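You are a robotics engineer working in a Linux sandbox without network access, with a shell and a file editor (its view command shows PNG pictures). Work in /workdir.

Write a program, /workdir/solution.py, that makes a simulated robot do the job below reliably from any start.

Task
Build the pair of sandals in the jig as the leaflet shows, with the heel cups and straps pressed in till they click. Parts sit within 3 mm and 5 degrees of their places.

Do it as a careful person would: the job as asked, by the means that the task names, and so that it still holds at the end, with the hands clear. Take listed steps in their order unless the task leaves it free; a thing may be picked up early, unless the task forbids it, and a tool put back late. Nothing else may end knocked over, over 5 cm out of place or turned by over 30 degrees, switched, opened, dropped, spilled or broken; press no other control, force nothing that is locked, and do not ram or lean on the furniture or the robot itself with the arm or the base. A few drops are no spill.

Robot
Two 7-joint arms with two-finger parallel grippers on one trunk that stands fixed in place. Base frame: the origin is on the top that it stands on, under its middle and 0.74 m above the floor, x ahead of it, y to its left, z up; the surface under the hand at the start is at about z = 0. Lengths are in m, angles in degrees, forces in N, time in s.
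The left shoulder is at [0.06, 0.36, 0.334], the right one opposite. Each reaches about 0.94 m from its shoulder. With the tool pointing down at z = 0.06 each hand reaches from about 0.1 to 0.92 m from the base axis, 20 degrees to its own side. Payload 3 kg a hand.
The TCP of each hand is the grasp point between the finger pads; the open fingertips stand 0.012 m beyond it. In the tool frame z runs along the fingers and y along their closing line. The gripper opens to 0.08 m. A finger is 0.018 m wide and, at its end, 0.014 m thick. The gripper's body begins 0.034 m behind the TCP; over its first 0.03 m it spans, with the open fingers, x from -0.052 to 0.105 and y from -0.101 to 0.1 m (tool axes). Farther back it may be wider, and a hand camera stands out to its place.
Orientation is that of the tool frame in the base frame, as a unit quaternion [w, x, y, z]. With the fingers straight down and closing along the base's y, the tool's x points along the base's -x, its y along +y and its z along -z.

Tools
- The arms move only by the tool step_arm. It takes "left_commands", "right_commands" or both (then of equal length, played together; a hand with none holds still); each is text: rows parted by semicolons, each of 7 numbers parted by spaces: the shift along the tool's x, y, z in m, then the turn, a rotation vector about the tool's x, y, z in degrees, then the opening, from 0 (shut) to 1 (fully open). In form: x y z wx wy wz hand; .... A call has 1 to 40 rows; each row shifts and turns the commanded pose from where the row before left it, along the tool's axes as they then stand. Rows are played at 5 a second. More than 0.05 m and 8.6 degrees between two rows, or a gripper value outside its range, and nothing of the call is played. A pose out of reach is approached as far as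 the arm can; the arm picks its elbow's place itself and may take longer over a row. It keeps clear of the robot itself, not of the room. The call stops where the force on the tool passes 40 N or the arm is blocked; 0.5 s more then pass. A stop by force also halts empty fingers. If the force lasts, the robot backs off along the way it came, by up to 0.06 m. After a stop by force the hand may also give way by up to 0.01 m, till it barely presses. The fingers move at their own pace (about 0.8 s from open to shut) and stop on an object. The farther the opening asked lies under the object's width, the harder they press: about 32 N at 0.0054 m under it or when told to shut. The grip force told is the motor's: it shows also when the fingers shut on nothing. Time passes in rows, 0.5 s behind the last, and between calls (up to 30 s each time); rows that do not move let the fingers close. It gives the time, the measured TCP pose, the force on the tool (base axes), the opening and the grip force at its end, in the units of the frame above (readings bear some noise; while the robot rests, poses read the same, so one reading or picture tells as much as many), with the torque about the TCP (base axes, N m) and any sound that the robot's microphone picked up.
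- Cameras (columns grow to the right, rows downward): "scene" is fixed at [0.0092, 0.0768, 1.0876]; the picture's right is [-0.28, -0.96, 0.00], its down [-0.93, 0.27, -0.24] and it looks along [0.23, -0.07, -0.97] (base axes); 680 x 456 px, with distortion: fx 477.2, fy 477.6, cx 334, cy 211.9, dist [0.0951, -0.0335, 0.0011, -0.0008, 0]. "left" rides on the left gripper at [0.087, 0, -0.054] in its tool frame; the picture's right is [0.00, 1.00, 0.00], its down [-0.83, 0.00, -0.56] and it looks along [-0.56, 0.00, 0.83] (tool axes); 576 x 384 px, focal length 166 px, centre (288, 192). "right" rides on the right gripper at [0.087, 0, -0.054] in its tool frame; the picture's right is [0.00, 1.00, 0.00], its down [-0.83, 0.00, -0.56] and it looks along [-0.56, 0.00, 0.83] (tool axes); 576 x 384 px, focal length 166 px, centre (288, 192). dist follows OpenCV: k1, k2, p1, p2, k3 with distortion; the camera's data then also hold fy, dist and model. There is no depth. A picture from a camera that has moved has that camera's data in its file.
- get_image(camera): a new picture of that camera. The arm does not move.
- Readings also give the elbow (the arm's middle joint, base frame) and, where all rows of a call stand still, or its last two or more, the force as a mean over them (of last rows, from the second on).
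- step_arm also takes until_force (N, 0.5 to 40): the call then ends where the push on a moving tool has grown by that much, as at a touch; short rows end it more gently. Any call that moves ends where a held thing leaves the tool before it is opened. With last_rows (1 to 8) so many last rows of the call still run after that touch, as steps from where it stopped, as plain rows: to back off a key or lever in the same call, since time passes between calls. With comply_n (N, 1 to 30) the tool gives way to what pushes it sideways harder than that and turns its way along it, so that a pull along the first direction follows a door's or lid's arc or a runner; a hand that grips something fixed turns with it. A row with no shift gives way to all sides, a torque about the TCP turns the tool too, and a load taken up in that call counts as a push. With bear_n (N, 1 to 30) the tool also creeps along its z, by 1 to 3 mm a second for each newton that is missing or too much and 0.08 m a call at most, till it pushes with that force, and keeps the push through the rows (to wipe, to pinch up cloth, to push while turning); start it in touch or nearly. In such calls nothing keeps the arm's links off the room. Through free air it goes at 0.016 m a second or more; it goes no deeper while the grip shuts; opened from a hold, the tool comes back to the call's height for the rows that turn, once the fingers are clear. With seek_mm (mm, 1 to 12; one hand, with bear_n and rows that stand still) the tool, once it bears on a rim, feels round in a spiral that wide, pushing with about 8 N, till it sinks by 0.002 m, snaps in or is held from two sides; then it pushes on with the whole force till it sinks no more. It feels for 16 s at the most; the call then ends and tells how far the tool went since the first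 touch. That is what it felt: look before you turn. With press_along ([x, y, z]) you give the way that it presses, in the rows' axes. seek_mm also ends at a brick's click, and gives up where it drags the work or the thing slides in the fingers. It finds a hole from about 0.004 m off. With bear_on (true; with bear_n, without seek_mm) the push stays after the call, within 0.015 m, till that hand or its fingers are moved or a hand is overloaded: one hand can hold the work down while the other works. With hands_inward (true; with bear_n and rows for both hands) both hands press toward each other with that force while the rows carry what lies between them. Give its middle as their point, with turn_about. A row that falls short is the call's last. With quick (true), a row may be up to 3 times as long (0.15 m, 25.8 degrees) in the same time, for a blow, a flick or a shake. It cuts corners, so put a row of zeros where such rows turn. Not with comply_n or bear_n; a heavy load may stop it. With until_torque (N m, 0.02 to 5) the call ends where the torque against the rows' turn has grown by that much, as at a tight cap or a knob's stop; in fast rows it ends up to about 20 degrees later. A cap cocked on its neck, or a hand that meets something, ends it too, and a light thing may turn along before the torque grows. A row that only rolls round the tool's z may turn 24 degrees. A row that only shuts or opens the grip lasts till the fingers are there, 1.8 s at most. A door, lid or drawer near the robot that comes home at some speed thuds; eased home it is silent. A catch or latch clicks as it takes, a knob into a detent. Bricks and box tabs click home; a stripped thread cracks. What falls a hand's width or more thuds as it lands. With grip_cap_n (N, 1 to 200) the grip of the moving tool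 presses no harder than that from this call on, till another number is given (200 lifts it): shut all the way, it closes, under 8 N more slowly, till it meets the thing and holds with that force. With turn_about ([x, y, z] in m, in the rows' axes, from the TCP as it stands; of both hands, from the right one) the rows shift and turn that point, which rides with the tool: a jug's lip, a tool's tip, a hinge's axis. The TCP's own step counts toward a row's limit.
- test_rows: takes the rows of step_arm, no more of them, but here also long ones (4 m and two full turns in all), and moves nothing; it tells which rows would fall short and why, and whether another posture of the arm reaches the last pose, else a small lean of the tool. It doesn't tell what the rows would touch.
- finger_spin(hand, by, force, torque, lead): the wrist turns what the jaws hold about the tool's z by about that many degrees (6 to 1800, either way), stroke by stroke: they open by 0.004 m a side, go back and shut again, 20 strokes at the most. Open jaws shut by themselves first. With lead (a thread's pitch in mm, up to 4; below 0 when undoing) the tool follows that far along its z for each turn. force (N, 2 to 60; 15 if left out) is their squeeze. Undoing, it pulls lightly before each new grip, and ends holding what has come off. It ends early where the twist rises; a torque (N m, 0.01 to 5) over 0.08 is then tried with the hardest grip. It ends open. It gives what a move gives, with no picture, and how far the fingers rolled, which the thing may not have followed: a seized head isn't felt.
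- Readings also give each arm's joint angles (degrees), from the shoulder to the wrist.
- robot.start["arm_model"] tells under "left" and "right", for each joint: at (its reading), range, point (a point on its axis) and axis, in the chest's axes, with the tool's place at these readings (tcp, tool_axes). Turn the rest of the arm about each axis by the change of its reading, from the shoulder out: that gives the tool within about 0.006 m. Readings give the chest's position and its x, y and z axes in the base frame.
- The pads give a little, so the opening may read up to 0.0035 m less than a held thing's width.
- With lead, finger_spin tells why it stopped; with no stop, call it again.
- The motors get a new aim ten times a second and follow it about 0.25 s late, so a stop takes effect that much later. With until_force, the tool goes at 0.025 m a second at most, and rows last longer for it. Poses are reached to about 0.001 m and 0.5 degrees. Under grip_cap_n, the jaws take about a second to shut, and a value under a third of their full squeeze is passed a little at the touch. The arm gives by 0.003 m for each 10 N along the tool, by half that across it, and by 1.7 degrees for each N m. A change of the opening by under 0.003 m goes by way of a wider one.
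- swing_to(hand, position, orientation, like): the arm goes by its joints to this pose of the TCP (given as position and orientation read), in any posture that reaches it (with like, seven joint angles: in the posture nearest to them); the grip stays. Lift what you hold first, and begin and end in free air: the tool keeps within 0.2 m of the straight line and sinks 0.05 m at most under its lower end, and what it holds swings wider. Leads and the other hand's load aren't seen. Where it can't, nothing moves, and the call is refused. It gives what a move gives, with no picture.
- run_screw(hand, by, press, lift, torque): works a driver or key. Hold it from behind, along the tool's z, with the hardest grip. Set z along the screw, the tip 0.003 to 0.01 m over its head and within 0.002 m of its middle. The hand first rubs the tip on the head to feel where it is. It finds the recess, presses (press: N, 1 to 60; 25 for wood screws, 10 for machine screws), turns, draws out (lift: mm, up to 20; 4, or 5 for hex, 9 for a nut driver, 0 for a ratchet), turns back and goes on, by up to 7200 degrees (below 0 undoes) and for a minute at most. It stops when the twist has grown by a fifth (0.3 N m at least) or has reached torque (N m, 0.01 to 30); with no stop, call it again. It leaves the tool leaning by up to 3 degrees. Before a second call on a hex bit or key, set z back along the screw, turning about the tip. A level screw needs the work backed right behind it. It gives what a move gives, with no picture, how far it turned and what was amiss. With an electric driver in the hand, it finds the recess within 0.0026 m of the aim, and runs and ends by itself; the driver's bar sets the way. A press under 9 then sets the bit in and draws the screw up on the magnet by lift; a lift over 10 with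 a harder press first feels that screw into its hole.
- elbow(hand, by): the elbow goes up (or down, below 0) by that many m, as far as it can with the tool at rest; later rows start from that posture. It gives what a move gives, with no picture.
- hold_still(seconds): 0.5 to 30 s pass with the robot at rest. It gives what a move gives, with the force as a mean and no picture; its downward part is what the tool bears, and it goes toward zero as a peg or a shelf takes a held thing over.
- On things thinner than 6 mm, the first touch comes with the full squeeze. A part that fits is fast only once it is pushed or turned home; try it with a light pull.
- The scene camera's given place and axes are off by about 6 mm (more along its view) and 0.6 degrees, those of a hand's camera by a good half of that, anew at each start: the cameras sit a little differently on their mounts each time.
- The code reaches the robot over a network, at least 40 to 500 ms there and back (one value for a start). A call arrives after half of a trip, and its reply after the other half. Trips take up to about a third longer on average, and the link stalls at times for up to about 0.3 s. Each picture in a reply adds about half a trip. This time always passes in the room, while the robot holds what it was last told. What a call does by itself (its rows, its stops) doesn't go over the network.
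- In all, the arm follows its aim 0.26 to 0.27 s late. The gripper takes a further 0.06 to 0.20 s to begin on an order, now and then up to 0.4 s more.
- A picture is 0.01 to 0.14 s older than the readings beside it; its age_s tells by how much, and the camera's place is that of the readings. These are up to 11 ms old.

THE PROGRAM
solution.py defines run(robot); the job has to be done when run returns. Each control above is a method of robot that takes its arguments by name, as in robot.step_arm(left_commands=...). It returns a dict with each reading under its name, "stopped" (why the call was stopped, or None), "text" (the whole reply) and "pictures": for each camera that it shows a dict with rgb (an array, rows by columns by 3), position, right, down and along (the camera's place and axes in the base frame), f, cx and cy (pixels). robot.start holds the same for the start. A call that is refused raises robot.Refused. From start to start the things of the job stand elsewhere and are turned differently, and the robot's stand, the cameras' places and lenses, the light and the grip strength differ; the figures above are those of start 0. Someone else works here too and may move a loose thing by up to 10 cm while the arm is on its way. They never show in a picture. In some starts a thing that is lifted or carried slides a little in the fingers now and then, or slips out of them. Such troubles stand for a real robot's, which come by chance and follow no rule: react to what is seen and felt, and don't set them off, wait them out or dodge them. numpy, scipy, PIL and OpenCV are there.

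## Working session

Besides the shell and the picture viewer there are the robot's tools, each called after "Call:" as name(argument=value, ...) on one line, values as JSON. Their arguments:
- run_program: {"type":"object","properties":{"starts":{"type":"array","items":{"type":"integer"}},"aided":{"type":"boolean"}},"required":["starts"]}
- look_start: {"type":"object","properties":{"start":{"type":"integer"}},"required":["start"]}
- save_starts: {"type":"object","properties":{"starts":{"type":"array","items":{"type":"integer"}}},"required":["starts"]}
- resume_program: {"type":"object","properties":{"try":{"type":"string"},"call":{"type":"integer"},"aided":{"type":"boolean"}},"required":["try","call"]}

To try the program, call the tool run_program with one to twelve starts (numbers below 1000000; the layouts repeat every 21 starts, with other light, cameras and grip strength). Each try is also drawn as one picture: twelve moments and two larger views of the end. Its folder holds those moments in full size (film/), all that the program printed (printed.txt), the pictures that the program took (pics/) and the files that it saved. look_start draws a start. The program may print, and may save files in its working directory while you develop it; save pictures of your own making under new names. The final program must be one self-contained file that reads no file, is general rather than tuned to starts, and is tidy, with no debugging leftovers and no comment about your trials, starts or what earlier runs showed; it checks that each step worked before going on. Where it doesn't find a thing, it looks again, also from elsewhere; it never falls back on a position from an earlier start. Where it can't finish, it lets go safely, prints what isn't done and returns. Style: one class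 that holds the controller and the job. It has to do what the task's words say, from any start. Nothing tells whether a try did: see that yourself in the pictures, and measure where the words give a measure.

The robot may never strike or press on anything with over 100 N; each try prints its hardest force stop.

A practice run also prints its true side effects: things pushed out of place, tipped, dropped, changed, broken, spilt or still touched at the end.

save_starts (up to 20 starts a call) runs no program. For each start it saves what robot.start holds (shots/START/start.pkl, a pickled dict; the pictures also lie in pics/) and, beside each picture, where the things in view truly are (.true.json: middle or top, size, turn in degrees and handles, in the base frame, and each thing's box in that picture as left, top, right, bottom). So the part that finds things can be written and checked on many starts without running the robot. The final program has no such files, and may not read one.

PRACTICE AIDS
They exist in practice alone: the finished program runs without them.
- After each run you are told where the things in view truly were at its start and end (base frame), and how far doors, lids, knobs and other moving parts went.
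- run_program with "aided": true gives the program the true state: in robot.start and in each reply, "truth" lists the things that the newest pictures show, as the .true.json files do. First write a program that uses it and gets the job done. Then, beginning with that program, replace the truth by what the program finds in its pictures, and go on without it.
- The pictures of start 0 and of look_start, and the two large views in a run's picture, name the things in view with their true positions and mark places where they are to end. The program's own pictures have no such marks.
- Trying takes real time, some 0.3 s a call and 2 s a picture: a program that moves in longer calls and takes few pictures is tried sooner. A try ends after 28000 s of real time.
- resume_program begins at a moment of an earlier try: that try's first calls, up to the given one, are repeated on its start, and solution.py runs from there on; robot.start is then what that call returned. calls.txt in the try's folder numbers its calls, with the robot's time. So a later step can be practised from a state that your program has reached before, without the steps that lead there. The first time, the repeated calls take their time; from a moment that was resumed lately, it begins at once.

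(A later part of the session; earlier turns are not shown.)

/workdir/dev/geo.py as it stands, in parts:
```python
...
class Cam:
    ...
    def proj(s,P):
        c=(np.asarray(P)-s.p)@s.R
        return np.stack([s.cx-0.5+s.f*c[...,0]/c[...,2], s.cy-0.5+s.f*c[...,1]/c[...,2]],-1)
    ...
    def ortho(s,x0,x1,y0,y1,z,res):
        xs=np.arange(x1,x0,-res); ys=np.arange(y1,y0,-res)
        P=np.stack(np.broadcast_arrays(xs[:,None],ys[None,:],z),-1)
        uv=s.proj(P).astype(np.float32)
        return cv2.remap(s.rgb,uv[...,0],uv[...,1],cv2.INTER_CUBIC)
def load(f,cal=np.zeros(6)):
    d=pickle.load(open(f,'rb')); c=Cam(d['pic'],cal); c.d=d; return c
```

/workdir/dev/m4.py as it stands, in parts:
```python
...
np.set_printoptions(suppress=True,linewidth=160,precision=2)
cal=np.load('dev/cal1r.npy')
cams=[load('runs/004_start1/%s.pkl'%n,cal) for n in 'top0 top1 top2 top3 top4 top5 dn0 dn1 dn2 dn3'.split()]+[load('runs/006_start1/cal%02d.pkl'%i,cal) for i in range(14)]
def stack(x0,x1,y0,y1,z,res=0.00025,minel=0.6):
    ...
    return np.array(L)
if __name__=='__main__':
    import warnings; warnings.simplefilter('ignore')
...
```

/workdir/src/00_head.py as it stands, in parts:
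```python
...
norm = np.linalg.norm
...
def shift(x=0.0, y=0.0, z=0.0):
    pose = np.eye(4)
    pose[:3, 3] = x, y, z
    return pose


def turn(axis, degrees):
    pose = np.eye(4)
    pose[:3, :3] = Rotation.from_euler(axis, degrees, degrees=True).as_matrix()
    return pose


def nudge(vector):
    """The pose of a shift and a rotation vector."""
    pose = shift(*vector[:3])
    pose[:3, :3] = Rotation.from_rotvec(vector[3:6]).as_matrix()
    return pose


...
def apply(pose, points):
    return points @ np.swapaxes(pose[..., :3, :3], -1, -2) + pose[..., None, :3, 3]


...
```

View /workdir/v/a.png

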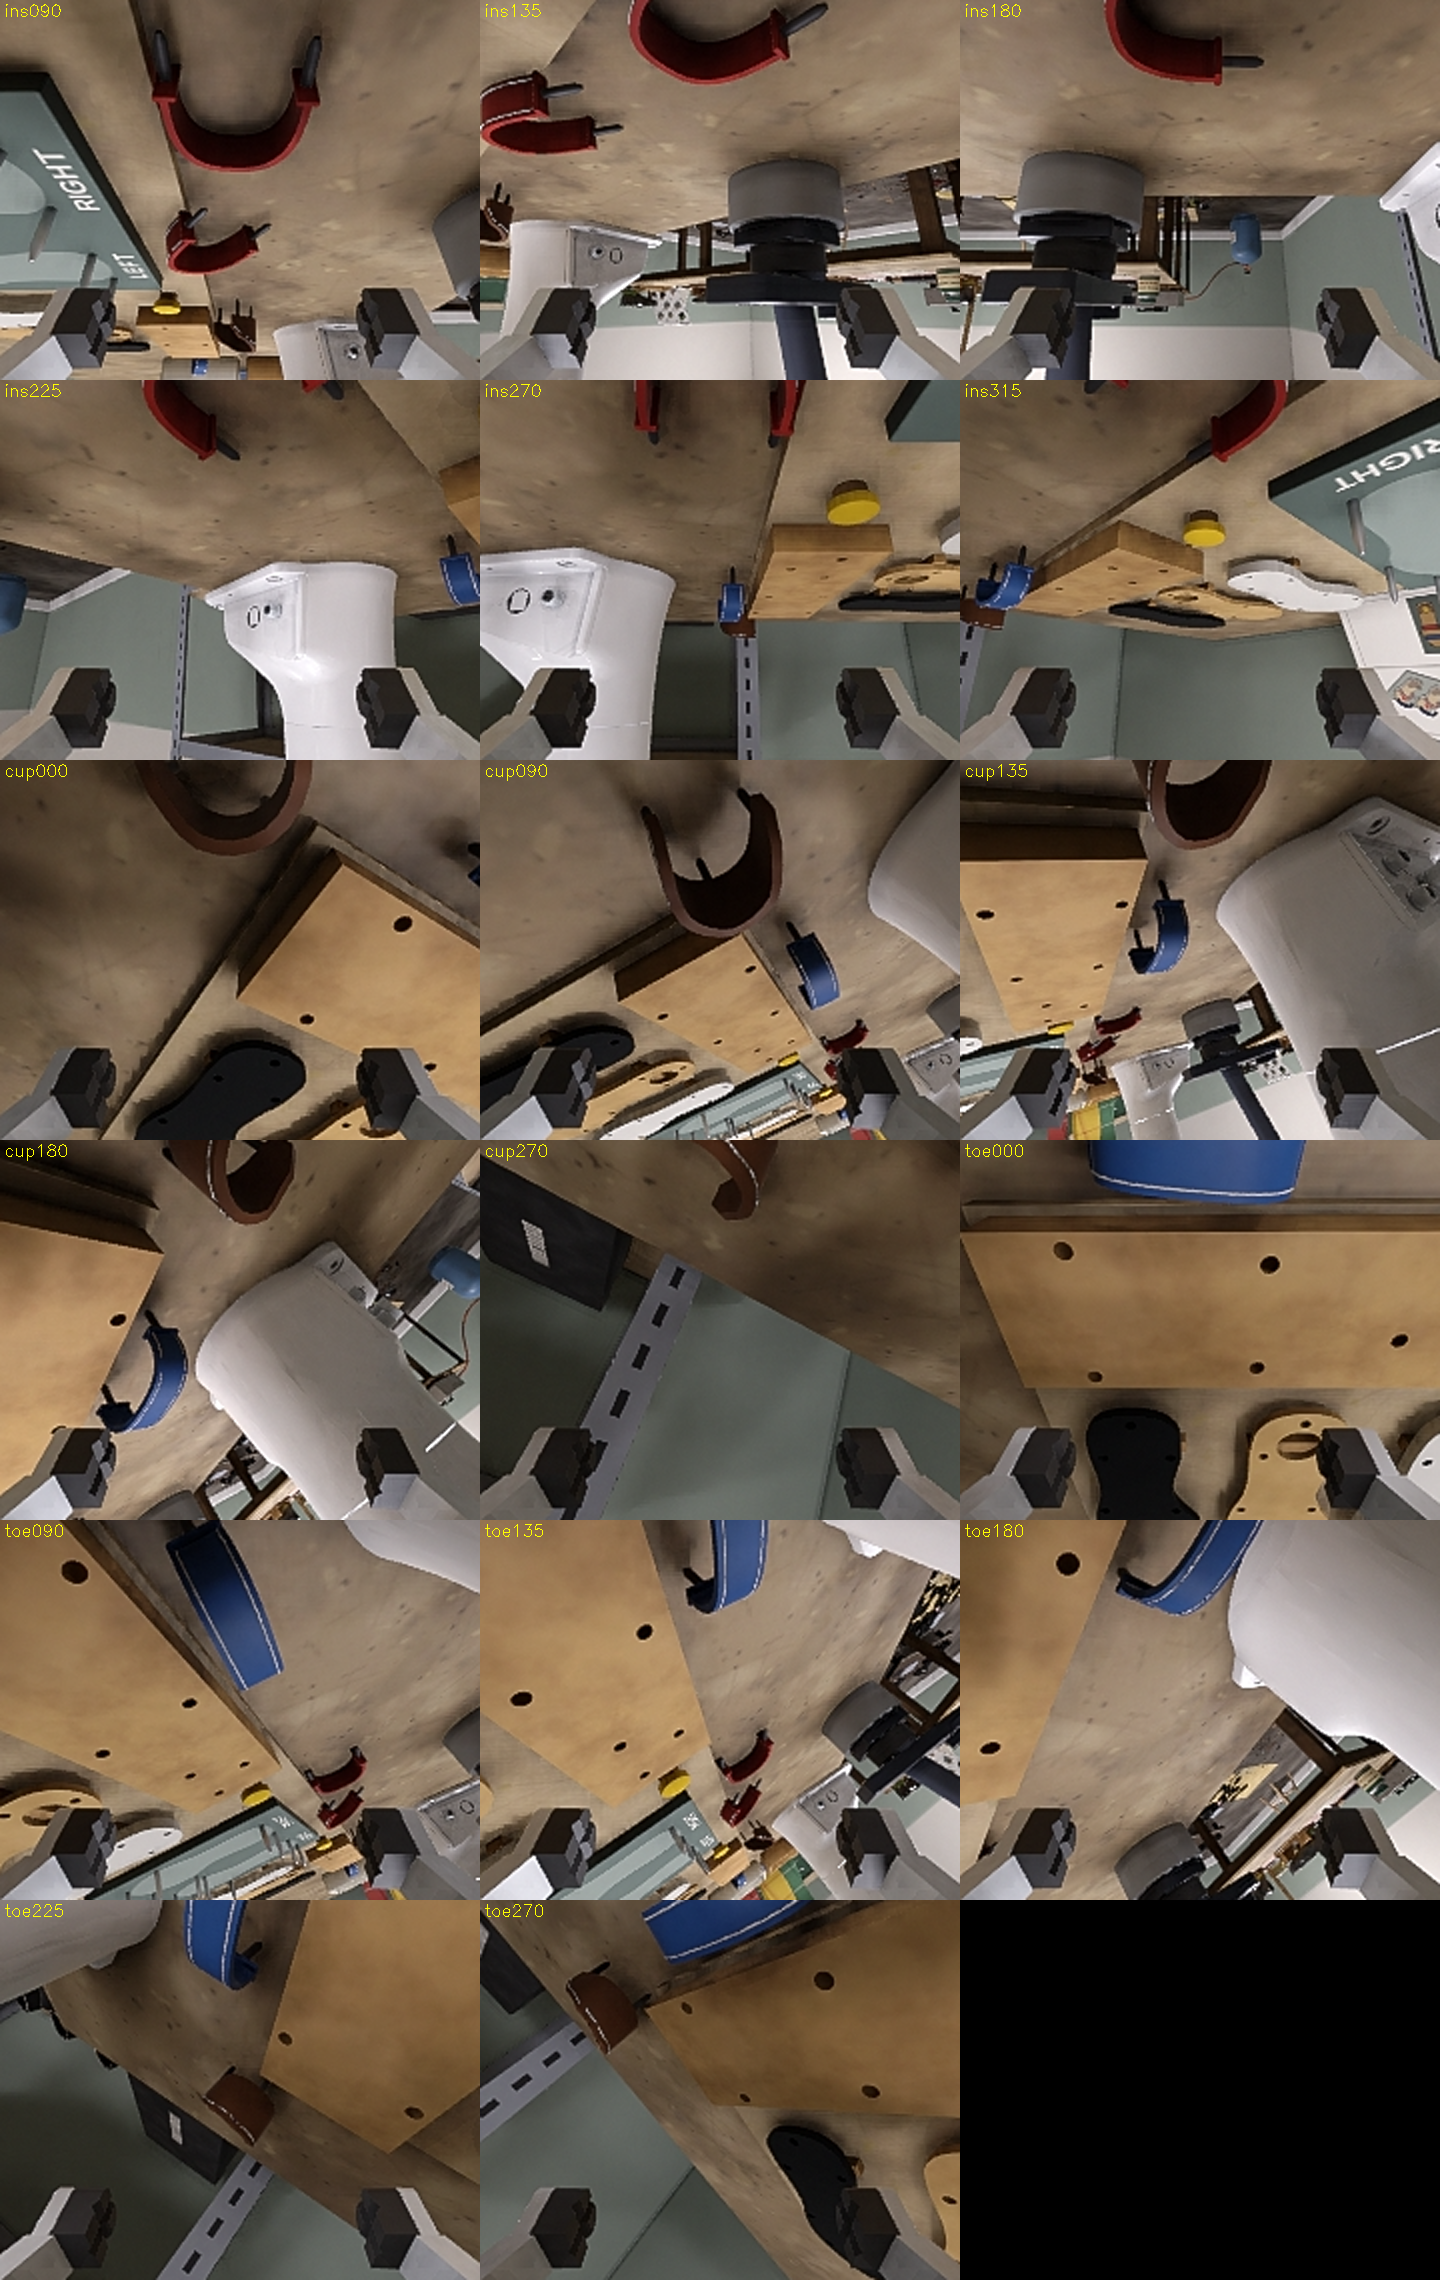

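View /workdir/start0/pics/000_scene.png

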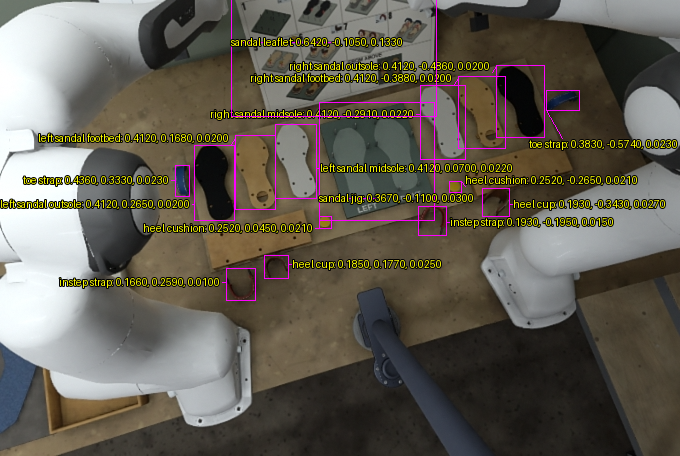

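```bash
cd /workdir && cat > dev/crop.py <<'EOF'
import sys,numpy as np,cv2
sys.path.insert(0,'dev')
from geo import *
cal=np.load('dev/cal1r.npy')
def crop(f,P,size=0.045,n=460,gain=1.0):
    c=load(f,cal)
    d=np.array(P)-c.p; dist=np.linalg.norm(d); z=d/dist
    x=np.cross(z,[0,0,1.]); 
    if np.linalg.norm(x)<.15: x=c.R[:,0]-z*(z@c.R[:,0])
    x/=np.linalg.norm(x); y=np.cross(z,x)
    g=np.linspace(-size,size,n)
    Q=np.array(P)+g[None,:,None]*x+g[:,None,None]*y
    uv=c.proj(Q).astype(np.float32)
    im=cv2.remap(c.rgb,uv[...,0],uv[...,1],cv2.INTER_CUBIC)[...,::-1]
    im=(255*(im/255.)**gain).astype(np.uint8).copy()
    cv2.putText(im,f.split('/')[-1][:-4],(4,16),0,0.55,(0,255,255),1)
    return im
if __name__=='__main__':
    import glob
    for nm,P in (('ins',(.181,-.099,.01)),('cup',(.209,-.477,.025)),('toe',(.191,-.347,.025))):
        ims=[crop(f,P,gain=.6) for f in sorted(glob.glob('runs/006_start1/%s*.pkl'%nm))]
        if nm=='cup': ims.append(crop('runs/006_start1/toe270.pkl',P,gain=.6))
        while len(ims)%3: ims.append(ims[0]*0)
        cv2.imwrite('v/%s.png'%nm,np.vstack([np.hstack(ims[i:i+3]) for i in range(0,len(ims),3)]))
EOF
python3 dev/crop.py
```

```text
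(no output)
```

View /workdir/v/ins.png

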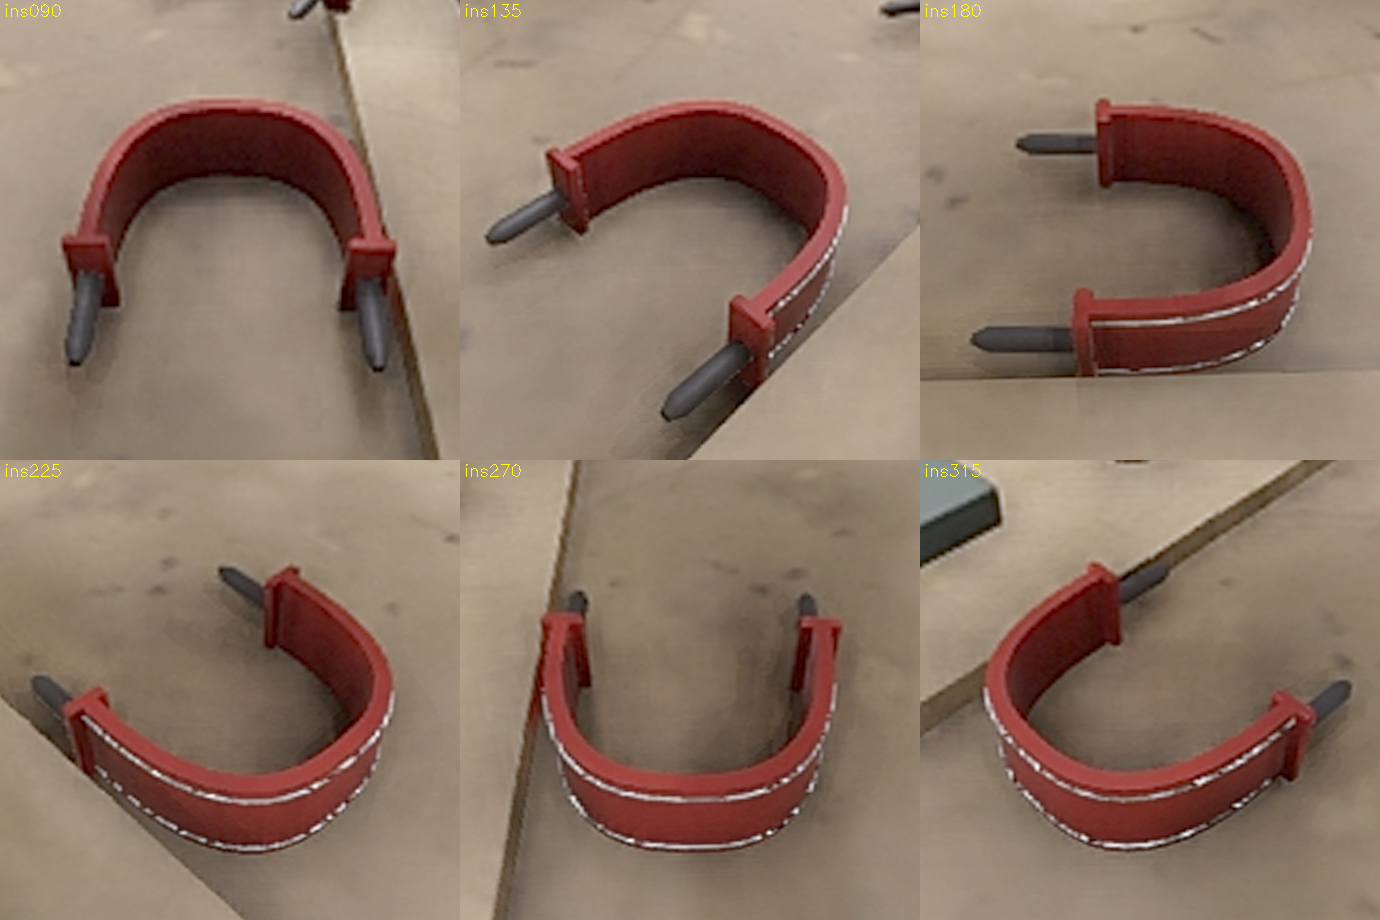

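View /workdir/v/cup.png

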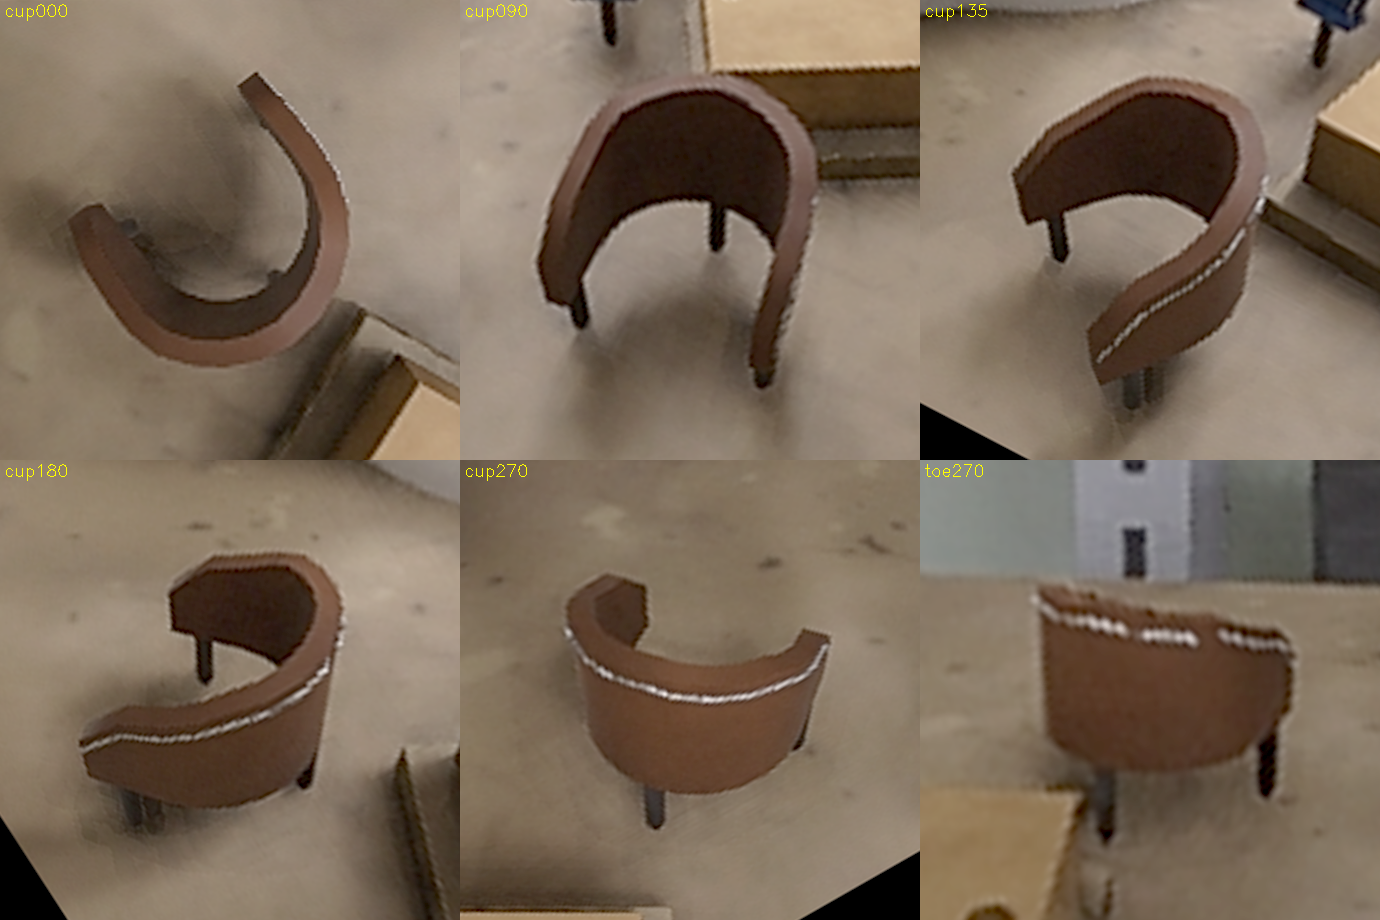

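View /workdir/v/toe.png

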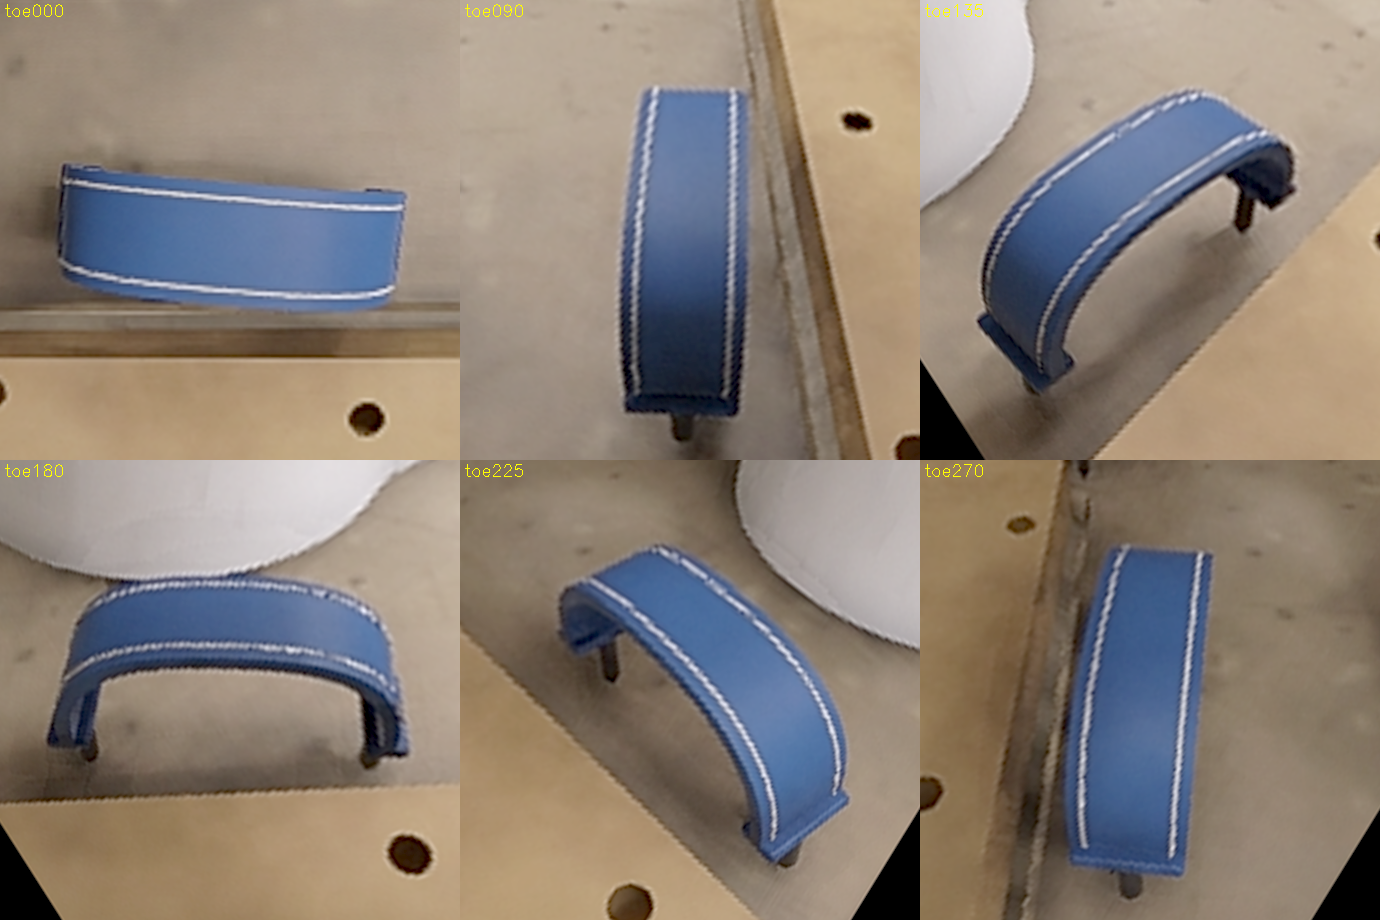

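```bash
cd /workdir && cat > dev/shapefit.py <<'EOF'
import sys,glob,numpy as np,cv2
sys.path.insert(0,'dev'); sys.path.insert(0,'src')
exec(open('src/00_head.py').read())
from geo import load
from crop import crop
cal=np.load('dev/cal1r.npy')
def edges(sec, counts=None):
    # sec: n,m,3
    n,m,_=sec.shape
    nxt=np.roll(sec,-1,1)
    fn=np.cross(nxt[:-1]+nxt[1:]-sec[:-1]-sec[1:], sec[1:]+nxt[1:]-sec[:-1]-nxt[:-1]); 
    mid=(sec[:-1].mean(1)+sec[1:].mean(1))/2
    fc=(nxt[:-1]+nxt[1:]+sec[:-1]+sec[1:])/4
    fn*=np.sign(((fc-mid[:,None])*fn).sum(-1))[...,None]/norm(fn,axis=-1,keepdims=True)
    caps=[]
    for i,j in((0,1),(-1,-2)):
        c=np.cross(sec[i,1]-sec[i,0],sec[i,2]-sec[i,1]); c*=np.sign(c@(sec[i].mean(0)-sec[j].mean(0)))/norm(c); caps.append(np.tile(c,(1,m,1)))
    ext=np.concatenate([caps[0],fn,caps[1]])
    A=np.vstack([sec[:-1].reshape(-1,3),sec.reshape(-1,3)]); B=np.vstack([sec[1:].reshape(-1,3),nxt.reshape(-1,3)])
    N1=np.vstack([fn.reshape(-1,3),ext[:-1].reshape(-1,3)]); N2=np.vstack([np.roll(fn,1,1).reshape(-1,3),ext[1:].reshape(-1,3)])
    return A,B,N1,N2
def peg(x,y,L,r,tip,rt):
    a=np.arange(12)*np.pi/6
    return np.array([np.c_[x+q*np.cos(a),y+q*np.sin(a),np.full(12,z)] for z,q in((0,r),(tip-L,r),(-L,rt))])
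def strap(p):
    t=np.linspace(0,np.pi,400)
    c=np.c_[p['a']*np.sign(np.cos(t))*np.abs(np.cos(t))**(2/p['n']),p['b']*np.abs(np.sin(t))**(2/p['n2'])]
    s=np.r_[0,np.cumsum(norm(np.diff(c,axis=0),axis=1))]
    q=np.linspace(0,s[-1],25); c=np.c_[np.interp(q,s,c[:,0]),np.interp(q,s,c[:,1])]; c[:,1]+=p['fh']
    d=np.gradient(c,axis=0); d[0]=0,1; d[-1]=0,-1; d/=norm(d,axis=1,keepdims=True); nn=np.c_[d[:,1],-d[:,0]]
    band=np.stack([np.c_[np.full(25,sx*p['w']/2),c+sn*nn*p['th']/2] for sx,sn in((1,1),(-1,1),(-1,-1),(1,-1))],1)
    fl=[np.array([[(sx*p['fw']/2,s_*p['fy']+sy*p['fl']/2,z) for sx,sy in((1,1),(-1,1),(-1,-1),(1,-1))] for z in(0,p['fh'])]) for s_ in(1,-1)]
    return [band]+fl,[peg(0,s_*p['py'],p['L'],p['r'],p['tip'],p['rt']) for s_ in(1,-1)]
def cup(p):
    ang=np.radians([0,15,30,45,60,75,90])
    k=np.array([0,3,6])
    c=np.c_[p['cx']-p['ax']*np.cos(ang),p['ay']*np.sin(ang)]
    xs=np.linspace(p['cx'],p['end'],6)[1:]
    c=np.vstack([c,np.c_[xs,np.interp(xs,[p['cx'],p['end']],[p['ay'],p['ye']])]])
    h=np.interp(np.arange(12),[0,2,4,6,7,8,9,10,11],[p['h%d'%i] for i in range(9)])
    c=np.vstack([c[:0:-1]*[1,-1],c]); h=np.r_[h[:0:-1],h]
    d=np.gradient(c,axis=0); d/=norm(d,axis=1,keepdims=True); nn=np.c_[-d[:,1],d[:,0]]
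    wall=np.stack([np.c_[c+sn*nn*p['th']/2,h*top] for sn,top in((1,0),(1,1),(-1,1),(-1,0))],1)
    return [wall],[peg(x,y,p['L'],p['r'],p['tip'],p['rt']) for x,y in((p['pb'],0),(p['pf'],p['py']),(p['pf'],-p['py']))]
def samples(model,counts=None):
    body,pegs=model
    E=[edges(s*1e-3) for s in body+pegs]
    lab=np.concatenate([[i>=len(body)]*len(e[0]) for i,e in enumerate(E)])
    A,B,N1,N2=[np.vstack([e[i] for e in E]) for i in range(4)]
    if counts is None: counts=np.maximum(1,np.round(norm(B-A,axis=1)/.0012)).astype(int)
    k=np.repeat(np.arange(len(A)),counts); f=np.concatenate([(np.arange(c)+.5)/c for c in counts])
    return A[k]+(B-A)[k]*f[:,None],(B-A)[k],N1[k],N2[k],lab[k],counts
def render(cam,T,model,S=4):
    m=np.zeros((384*S,576*S),np.uint8)
    for s in model[0]+model[1]:
        uv=(cam.proj(apply(T,s*1e-3))+.5)*S-.5
        for i in range(len(s)-1):
            cv2.fillConvexPoly(m,cv2.convexHull(np.round(uv[i:i+2].reshape(-1,2)*16).astype(np.int32)),1,shift=4)
    return m
def contour(cam,T,model,sm):
    P,t,N1,N2,lab,_=sm
    W=apply(T,P); v=W-cam.p; R=T[:3,:3]
    k=np.flatnonzero(((N1@R.T)*v).sum(1)*((N2@R.T)*v).sum(1)<0)
    uv=cam.proj(W[k]); d=cam.proj(W[k]+t[k]@R.T*1e-3)-uv; d/=norm(d,axis=1,keepdims=True); n=np.c_[d[:,1],-d[:,0]]
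    o=cam.proj(W[k]+(N1+N2)[k]@R.T*1e-4)-uv; n*=np.sign((n*o).sum(1))[:,None]
    m=render(cam,T,model); ok=np.ones(len(k),bool)
    for r in(.6,1.5,2.5):
        q=np.clip(np.round((uv+r*n+.5)*4-.5).astype(int),0,[576*4-1,384*4-1]); ok&=m[q[:,1],q[:,0]]==0
    return k[ok],uv[ok],n[ok]
def search(img,uv,n,lab,R,feat):
    s=np.arange(-R-1,R+1.01,.25); q=uv[:,None]+s[None,:,None]*n[:,None]
    pr=cv2.remap(img,q[...,0].astype(np.float32),q[...,1].astype(np.float32),cv2.INTER_CUBIC)
    g=pr[:,4:]-pr[:,:-4]; s=s[2:-2]
    mag=np.where(lab[:,None],np.maximum(g.sum(-1),0)*.5, np.maximum(-(g@feat),0))
    i=np.clip((mag*np.exp(-.5*(s/R)**2)).argmax(1),1,len(s)-2); r=np.arange(len(uv))
    for _ in range(3): i=np.clip(i+np.argmax(np.stack([mag[r,i-1],mag[r,i],mag[r,i+1]]),0)-1,1,len(s)-2)
    a,b,c=mag[r,i-1],mag[r,i],mag[r,i+1]
    off=s[i]+.25*np.clip(.5*(a-c)/np.minimum(a-2*b+c,-1e-6),-1,1)
    return off,np.clip(b/8,0,1)
def fit(files,T,fn,p,free,feat,name,P0):
    cams=[load(f,cal) for f in files]; imgs=[cv2.GaussianBlur(c.rgb.astype(np.float32),(0,0),.5) for c in cams]
    for it,R in enumerate([6]*4+[4]*4+[3]*6+[2]*8):
        model=fn(p); sm=samples(model); keys=free if it>=5 else []
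        D=[]
        for key in keys:
            q=dict(p); q[key]+=.01; D.append((samples(fn(q),sm[5])[0]-sm[0])/.01)
        Js,rs,ws=[],[],[]
        for c,img in zip(cams,imgs):
            k,uv,n=contour(c,T,model,sm); off,w=search(img,uv,n,sm[4][k],R,feat)
            cols=[((c.proj(apply(T@nudge(np.eye(6)[j]*1e-6),sm[0][k]))-uv)*n).sum(1)*1e3*(1 if j<3 else 20) for j in range(6)]
            cols+=[((c.proj(apply(T,sm[0][k]+d[k]*1e-3))-uv)*n).sum(1)*1e3 for d in D]
            Js.append(np.array(cols).T); rs.append(off); ws.append(w)
        J=np.vstack(Js); r=np.concatenate(rs); w0=np.concatenate(ws); x=np.zeros(J.shape[1])
        for _ in range(4):
            w=w0/(1+((r-J@x)/(R*.2))**2); x=np.linalg.solve(J.T@(J*w[:,None])+np.eye(len(x))*2,J.T@(w*r))
        T=T@nudge(x[:6]*[1e-3,1e-3,1e-3,.02,.02,.02])
        for key,v in zip(keys,x[6:]): p[key]+=v
    print(name,'med res',np.median(np.abs(r)).round(3),{k:round(float(v),2) for k,v in p.items()}); print(T.round(4))
    ims=[]
    for f,c in zip(files,cams):
        k,uv,n=contour(c,T,model,sm); S=6; u0=np.round(c.proj(np.array(P0))).astype(int)-60; u0=np.clip(u0,0,[576-120,384-120])
        im=cv2.resize((255*(c.rgb[u0[1]:u0[1]+120,u0[0]:u0[0]+120,::-1]/255.)**.6).astype(np.uint8),None,fx=4,fy=4,interpolation=cv2.INTER_CUBIC)
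        for q in (uv-u0+.5)*4-.5: cv2.circle(im,tuple(np.round(q*16).astype(int)),10,(0,255,0),-1,cv2.LINE_AA,4)
        ims.append(im)
    while len(ims)%3: ims.append(ims[0]*0)
    cv2.imwrite('v/%s.png'%name,np.vstack([np.hstack(ims[i:i+3]) for i in range(0,len(ims),3)]))
    return T,p
if __name__=='__main__':
    import pickle
    F=lambda n:sorted(glob.glob('runs/006_start1/%s*.pkl'%n))
    for t in pickle.load(open(F('ins')[0],'rb'))['truth'] or []: 
        if 'strap' in t['name']: print(t)
    pg=dict(L=18,r=2.6,tip=4,rt=1.2)
    out={}
    c=load(F('ins')[0],cal)
    best=None
    out['toe']=fit(F('toe'),shift(.191,-.347,.0175)@turn('z',175),strap,dict(a=31,b=23.5,n=2.8,n2=2.8,fh=3,w=18,th=3.5,fw=20,fy=31,fl=8,py=31,**pg),'a b n n2 fh w th fw fl py L r'.split(),np.array([-1,.2,.8]),'toe',(.191,-.347,.025))
    out['cup']=fit(F('cup'),shift(.209,-.477,.0175)@turn('z',-113),cup,dict(cx=2,ax=20,ay=20.5,ye=20.5,end=20,th=4,pb=-18,pf=12.5,py=20.5,**{'h%d'%i:h for i,h in enumerate([32,31,29,26,24,22,20,17,12])},**pg),'ax ay ye end th pf py L r h0 h1 h2 h3 h4 h5 h6 h7 h8'.split(),np.array([.5,-1.6,.7])*1.5,'cup',(.209,-.477,.025))
    pickle.dump(out,open('dev/shapes.pkl','wb'))
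EOF
time python3 dev/shapefit.py; grep -n "strap" shots/1/pics/*scene.true.json | tr '}' '\n' | grep -E "strap|cup"
```

```text
{'name': 'instep strap', 'centre': [0.198, 0.008, 0.016], 'size': [0.02, 0.06, 0.06], 'yaw': 0.0, 'tilt': 82, 'foot_top_z': [-0.002, 0.035]}
{'name': 'toe strap', 'centre': [0.255, 0.473, 0.023], 'size': [0.02, 0.07, 0.046], 'yaw': -15.0, 'tilt': 0, 'foot_top_z': [0.0, 0.047]}
{'name': 'instep strap', 'centre': [0.181, -0.099, 0.01], 'size': [0.02, 0.06, 0.06], 'yaw': -92.0, 'tilt': 90, 'foot_top_z': [0.0, 0.02]}
{'name': 'toe strap', 'centre': [0.191, -0.347, 0.023], 'size': [0.02, 0.07, 0.046], 'yaw': 175.0, 'tilt': 0, 'foot_top_z': [0.0, 0.047]}
toe med res 0.23 {'a': 31.45, 'b': 25.01, 'n': 2.68, 'n2': 2.43, 'fh': 1.97, 'w': 19.99, 'th': 2.42, 'fw': 19.27, 'fy': 31.0, 'fl': 8.1, 'py': 31.14, 'L': 18.6, 'r': 2.29, 'tip': 4.0, 'rt': 1.2}
[[-0.9961 -0.0877  0.0015  0.1909]
 [ 0.0877 -0.9961 -0.0015 -0.3472]
 [ 0.0016 -0.0014  1.      0.0178]
 [ 0.      0.      0.      1.    ]]
cup med res 0.146 {'cx': 2.0, 'ax': 20.16, 'ay': 20.42, 'ye': 20.53, 'end': 19.3, 'th': 4.31, 'pb': -18.0, 'pf': 12.49, 'py': 20.42, 'h0': 32.05, 'h1': 30.5, 'h2': 28.98, 'h3': 23.87, 'h4': 22.5, 'h5': 21.63, 'h6': 19.09, 'h7': 15.47, 'h8': 11.87, 'L': 17.72, 'r': 2.11, 'tip': 4.0, 'rt': 1.2}
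[[-0.3883  0.9215  0.003   0.209 ]
 [-0.9215 -0.3883 -0.0027 -0.4783]
 [-0.0014 -0.0038  1.      0.0172]
 [ 0.      0.      0.      1.    ]]
, {"name": "heel cup", "centre": [0.184, 0.213, 0.025], "size": [0.04, 0.045, 0.05], "yaw": -31.0, "tilt": 0, "foot_top_z": [0.0, 0.05], "box": [211, 239, 243, 268]
, {"name": "instep strap", "centre": [0.198, 0.008, 0.016], "size": [0.02, 0.06, 0.06], "yaw": 0.0, "tilt": 82, "foot_top_z": [-0.002, 0.035], "box": [324, 233, 363, 272]
, {"name": "toe strap", "centre": [0.255, 0.473, 0.023], "size": [0.02, 0.07, 0.046], "yaw": -15.0, "tilt": 0, "foot_top_z": [0.0, 0.047], "box": [62, 204, 105, 226]
, {"name": "heel cup", "centre": [0.209, -0.477, 0.025], "size": [0.04, 0.045, 0.05], "yaw": -113.0, "tilt": 0, "foot_top_z": [0.0, 0.05], "box": [601, 233, 634, 264]
, {"name": "instep strap", "centre": [0.181, -0.099, 0.01], "size": [0.02, 0.06, 0.06], "yaw": -92.0, "tilt": 90, "foot_top_z": [0.0, 0.02], "box": [383, 244, 417, 279]
, {"name": "toe strap", "centre": [0.191, -0.347, 0.023], "size": [0.02, 0.07, 0.046], "yaw": 175.0, "tilt": 0, "foot_top_z": [0.0, 0.047], "box": [519, 248, 562, 265]
real	0m9.331s
user	0m8.696s
sys	0m0.350s
```

View /workdir/v/cup.png

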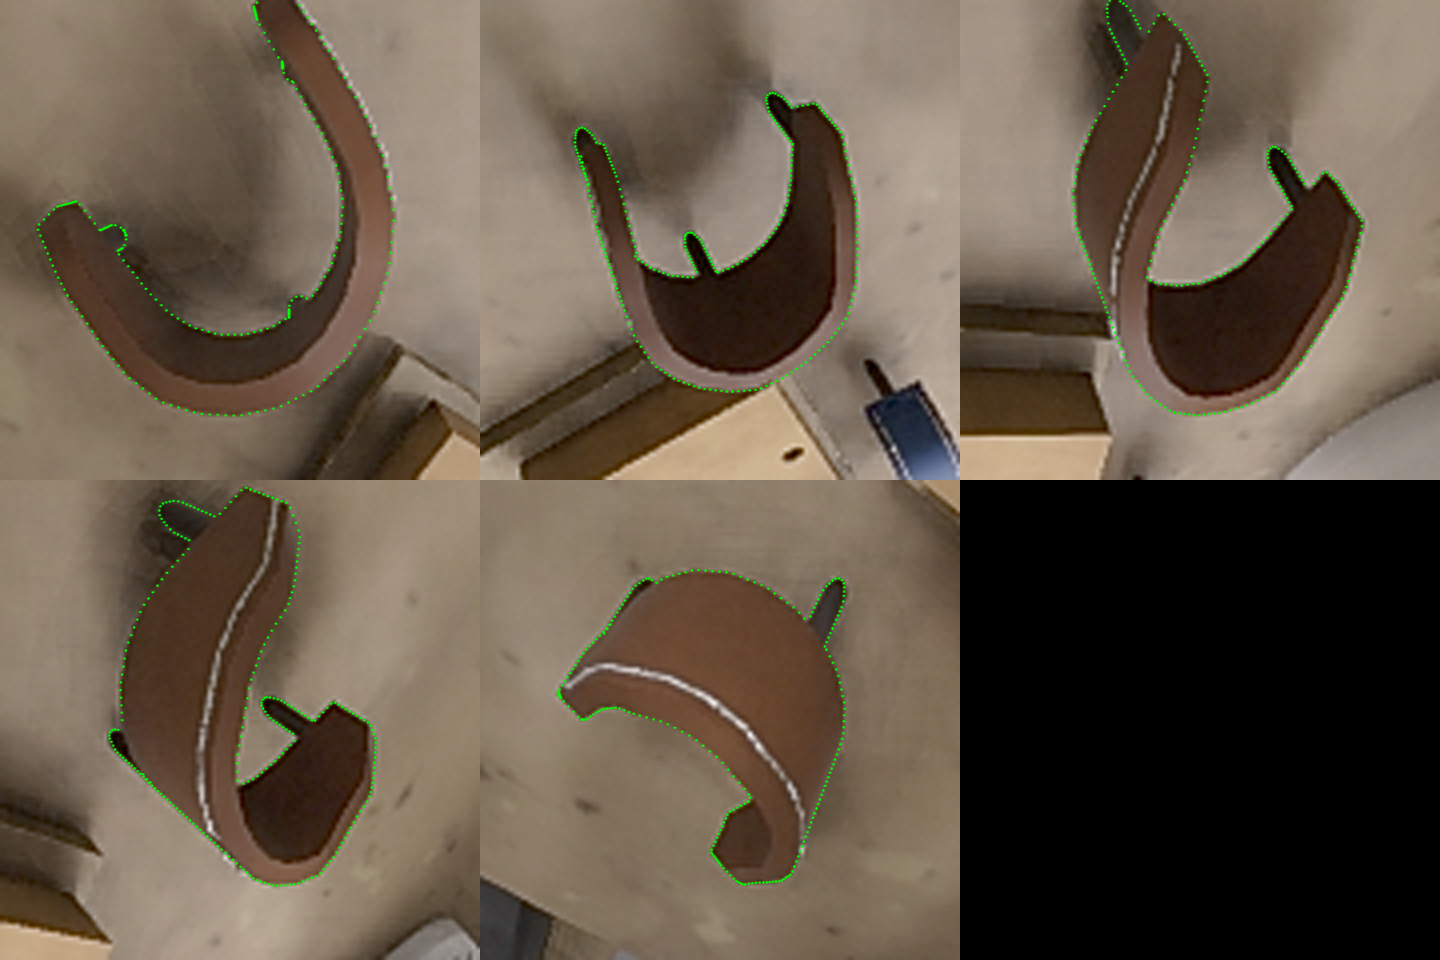

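View /workdir/v/toe.png

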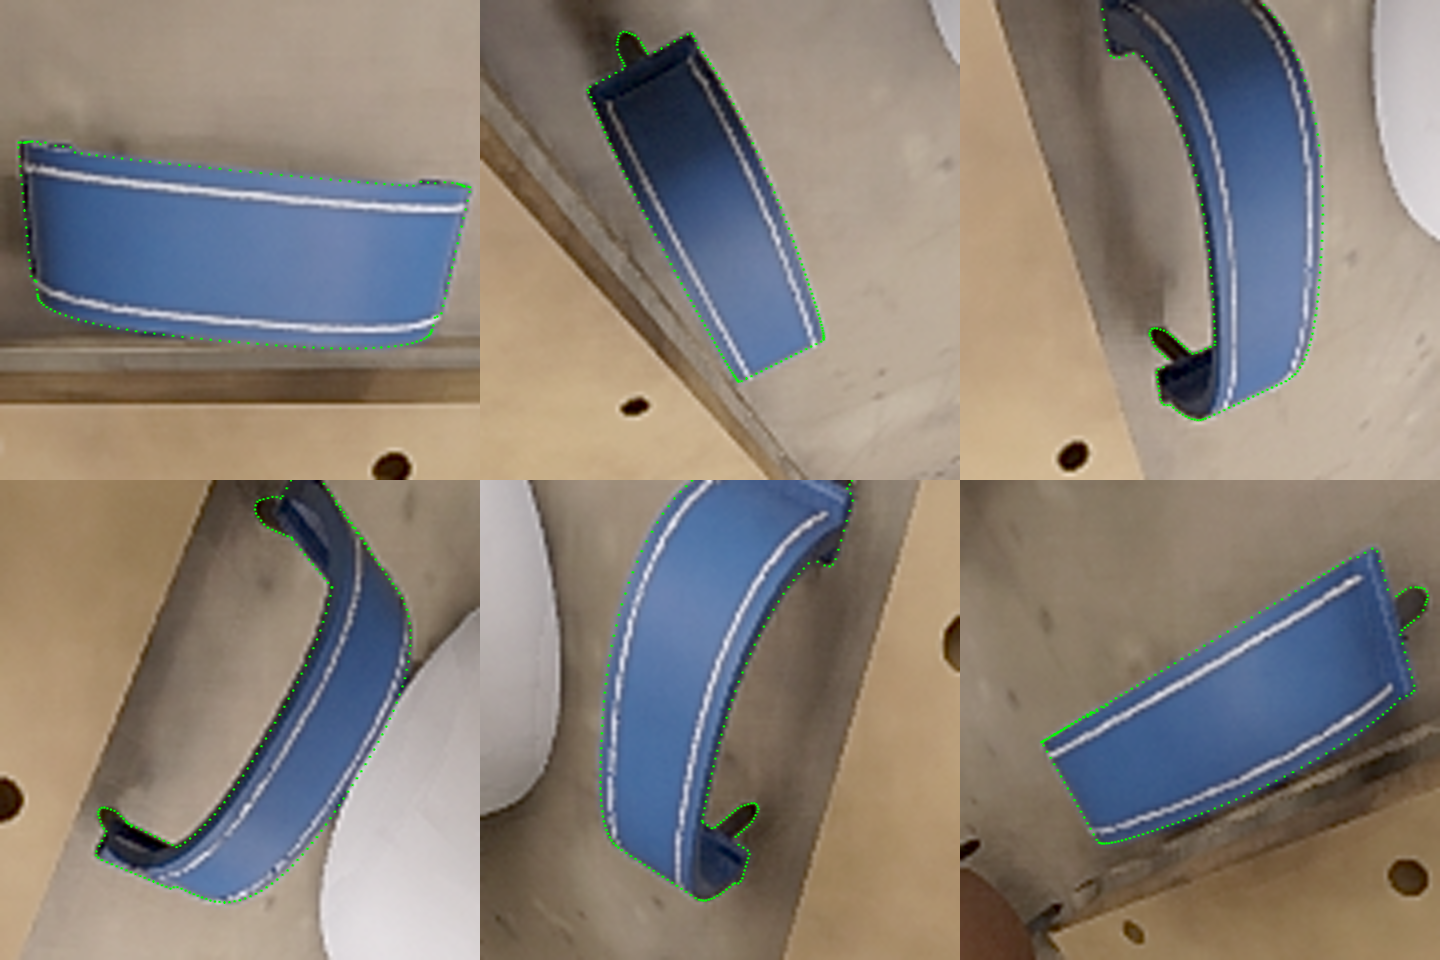

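```bash
cd /workdir && python3 - <<'EOF'
import re
s=open('dev/shapefit.py').read()
s=s.replace("    i=np.clip((mag*","    if R<=2: mag=np.where(lab[:,None],mag,np.sqrt(mag*norm(g,axis=-1)))\n    if R<=1.5: mag=norm(g,axis=-1)\n    i=np.clip((mag*")
s=s.replace("[2]*8)","[2]*6+[1.5]*6)")
s=s.replace("    pickle.dump(out","""    T=shift(.181,-.099-.011,.009); T[:3,:3]=np.array([[0,0,1],[1,0,0],[0,1,0]]).T
    out['ins']=fit(F('ins'),T,strap,dict(a=25.5,b=38,n=2.7,n2=2.5,fh=2,w=20,th=3,fw=20,fy=25.5,fl=9,py=25.5,**pg),'a b n n2 fh w th fw fl py L r rt tip'.split(),np.array([1,-.8,-.2]),'ins',(.181,-.099,.01))
    pickle.dump(out""")
open('dev/shapefit.py','w').write(s)
EOF
time python3 dev/shapefit.py | tail -15
cat > /tmp/o.py <<'EOF'
import sys,numpy as np,cv2
sys.path.insert(0,'dev')
from geo import *
cal=np.load('dev/cal1r.npy')
ims=[]
for k in (0,1,2,3,6,7):
    c=load('runs/006_start1/cal%02d.pkl'%k,cal)
    im=c.ortho(.41222-.063-.025,.41222-.063+.025,-.2886-.025,-.2886+.025,.0212,.00025)[:200,:200,::-1].copy()
    cv2.circle(im,(100,100),56,(0,255,0),1); 
    im2=c.ortho(.2522-.025,.2522+.025,-.1653-.025,-.1653+.025,.0245,.00025)[:200,:200,::-1].copy()
    cv2.circle(im2,(100,100),52,(255,0,0),1)
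    ims.append(np.vstack([im,im2]))
cv2.imwrite('v/a.png',cv2.resize(np.hstack(ims),None,fx=1.3,fy=1.3))
EOF
python3 /tmp/o.py
```

```text
toe med res 0.192 {'a': 31.14, 'b': 24.57, 'n': 2.56, 'n2': 2.64, 'fh': 2.0, 'w': 19.89, 'th': 2.92, 'fw': 19.53, 'fy': 31.0, 'fl': 8.13, 'py': 31.14, 'L': 18.45, 'r': 2.3, 'tip': 4.0, 'rt': 1.2}
[[-9.962e-01 -8.710e-02  2.600e-03  1.909e-01]
 [ 8.710e-02 -9.962e-01 -9.000e-04 -3.473e-01]
 [ 2.700e-03 -6.000e-04  1.000e+00  1.770e-02]
 [ 0.000e+00  0.000e+00  0.000e+00  1.000e+00]]
cup med res 0.136 {'cx': 2.0, 'ax': 20.15, 'ay': 20.43, 'ye': 20.54, 'end': 19.32, 'th': 4.33, 'pb': -18.0, 'pf': 12.37, 'py': 20.43, 'h0': 32.13, 'h1': 30.4, 'h2': 28.97, 'h3': 23.87, 'h4': 22.55, 'h5': 21.63, 'h6': 19.11, 'h7': 15.49, 'h8': 11.92, 'L': 17.7, 'r': 2.17, 'tip': 4.0, 'rt': 1.2}
[[-3.867e-01  9.222e-01  3.000e-03  2.090e-01]
 [-9.222e-01 -3.867e-01 -1.800e-03 -4.783e-01]
 [-5.000e-04 -3.500e-03  1.000e+00  1.720e-02]
 [ 0.000e+00  0.000e+00  0.000e+00  1.000e+00]]
ins med res 0.241 {'a': 25.37, 'b': 37.05, 'n': 2.65, 'n2': 2.61, 'fh': 2.64, 'w': 20.0, 'th': 2.81, 'fw': 18.75, 'fy': 25.5, 'fl': 7.82, 'py': 25.47, 'L': 18.29, 'r': 2.28, 'tip': 2.84, 'rt': 0.92}
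[[-0.0019  0.9989  0.0468  0.1804]
 [ 0.0025 -0.0468  0.9989 -0.1108]
 [ 1.      0.002  -0.0024  0.0095]
 [ 0.      0.      0.      1.    ]]
real	0m13.615s
user	0m13.631s
sys	0m0.165s
```

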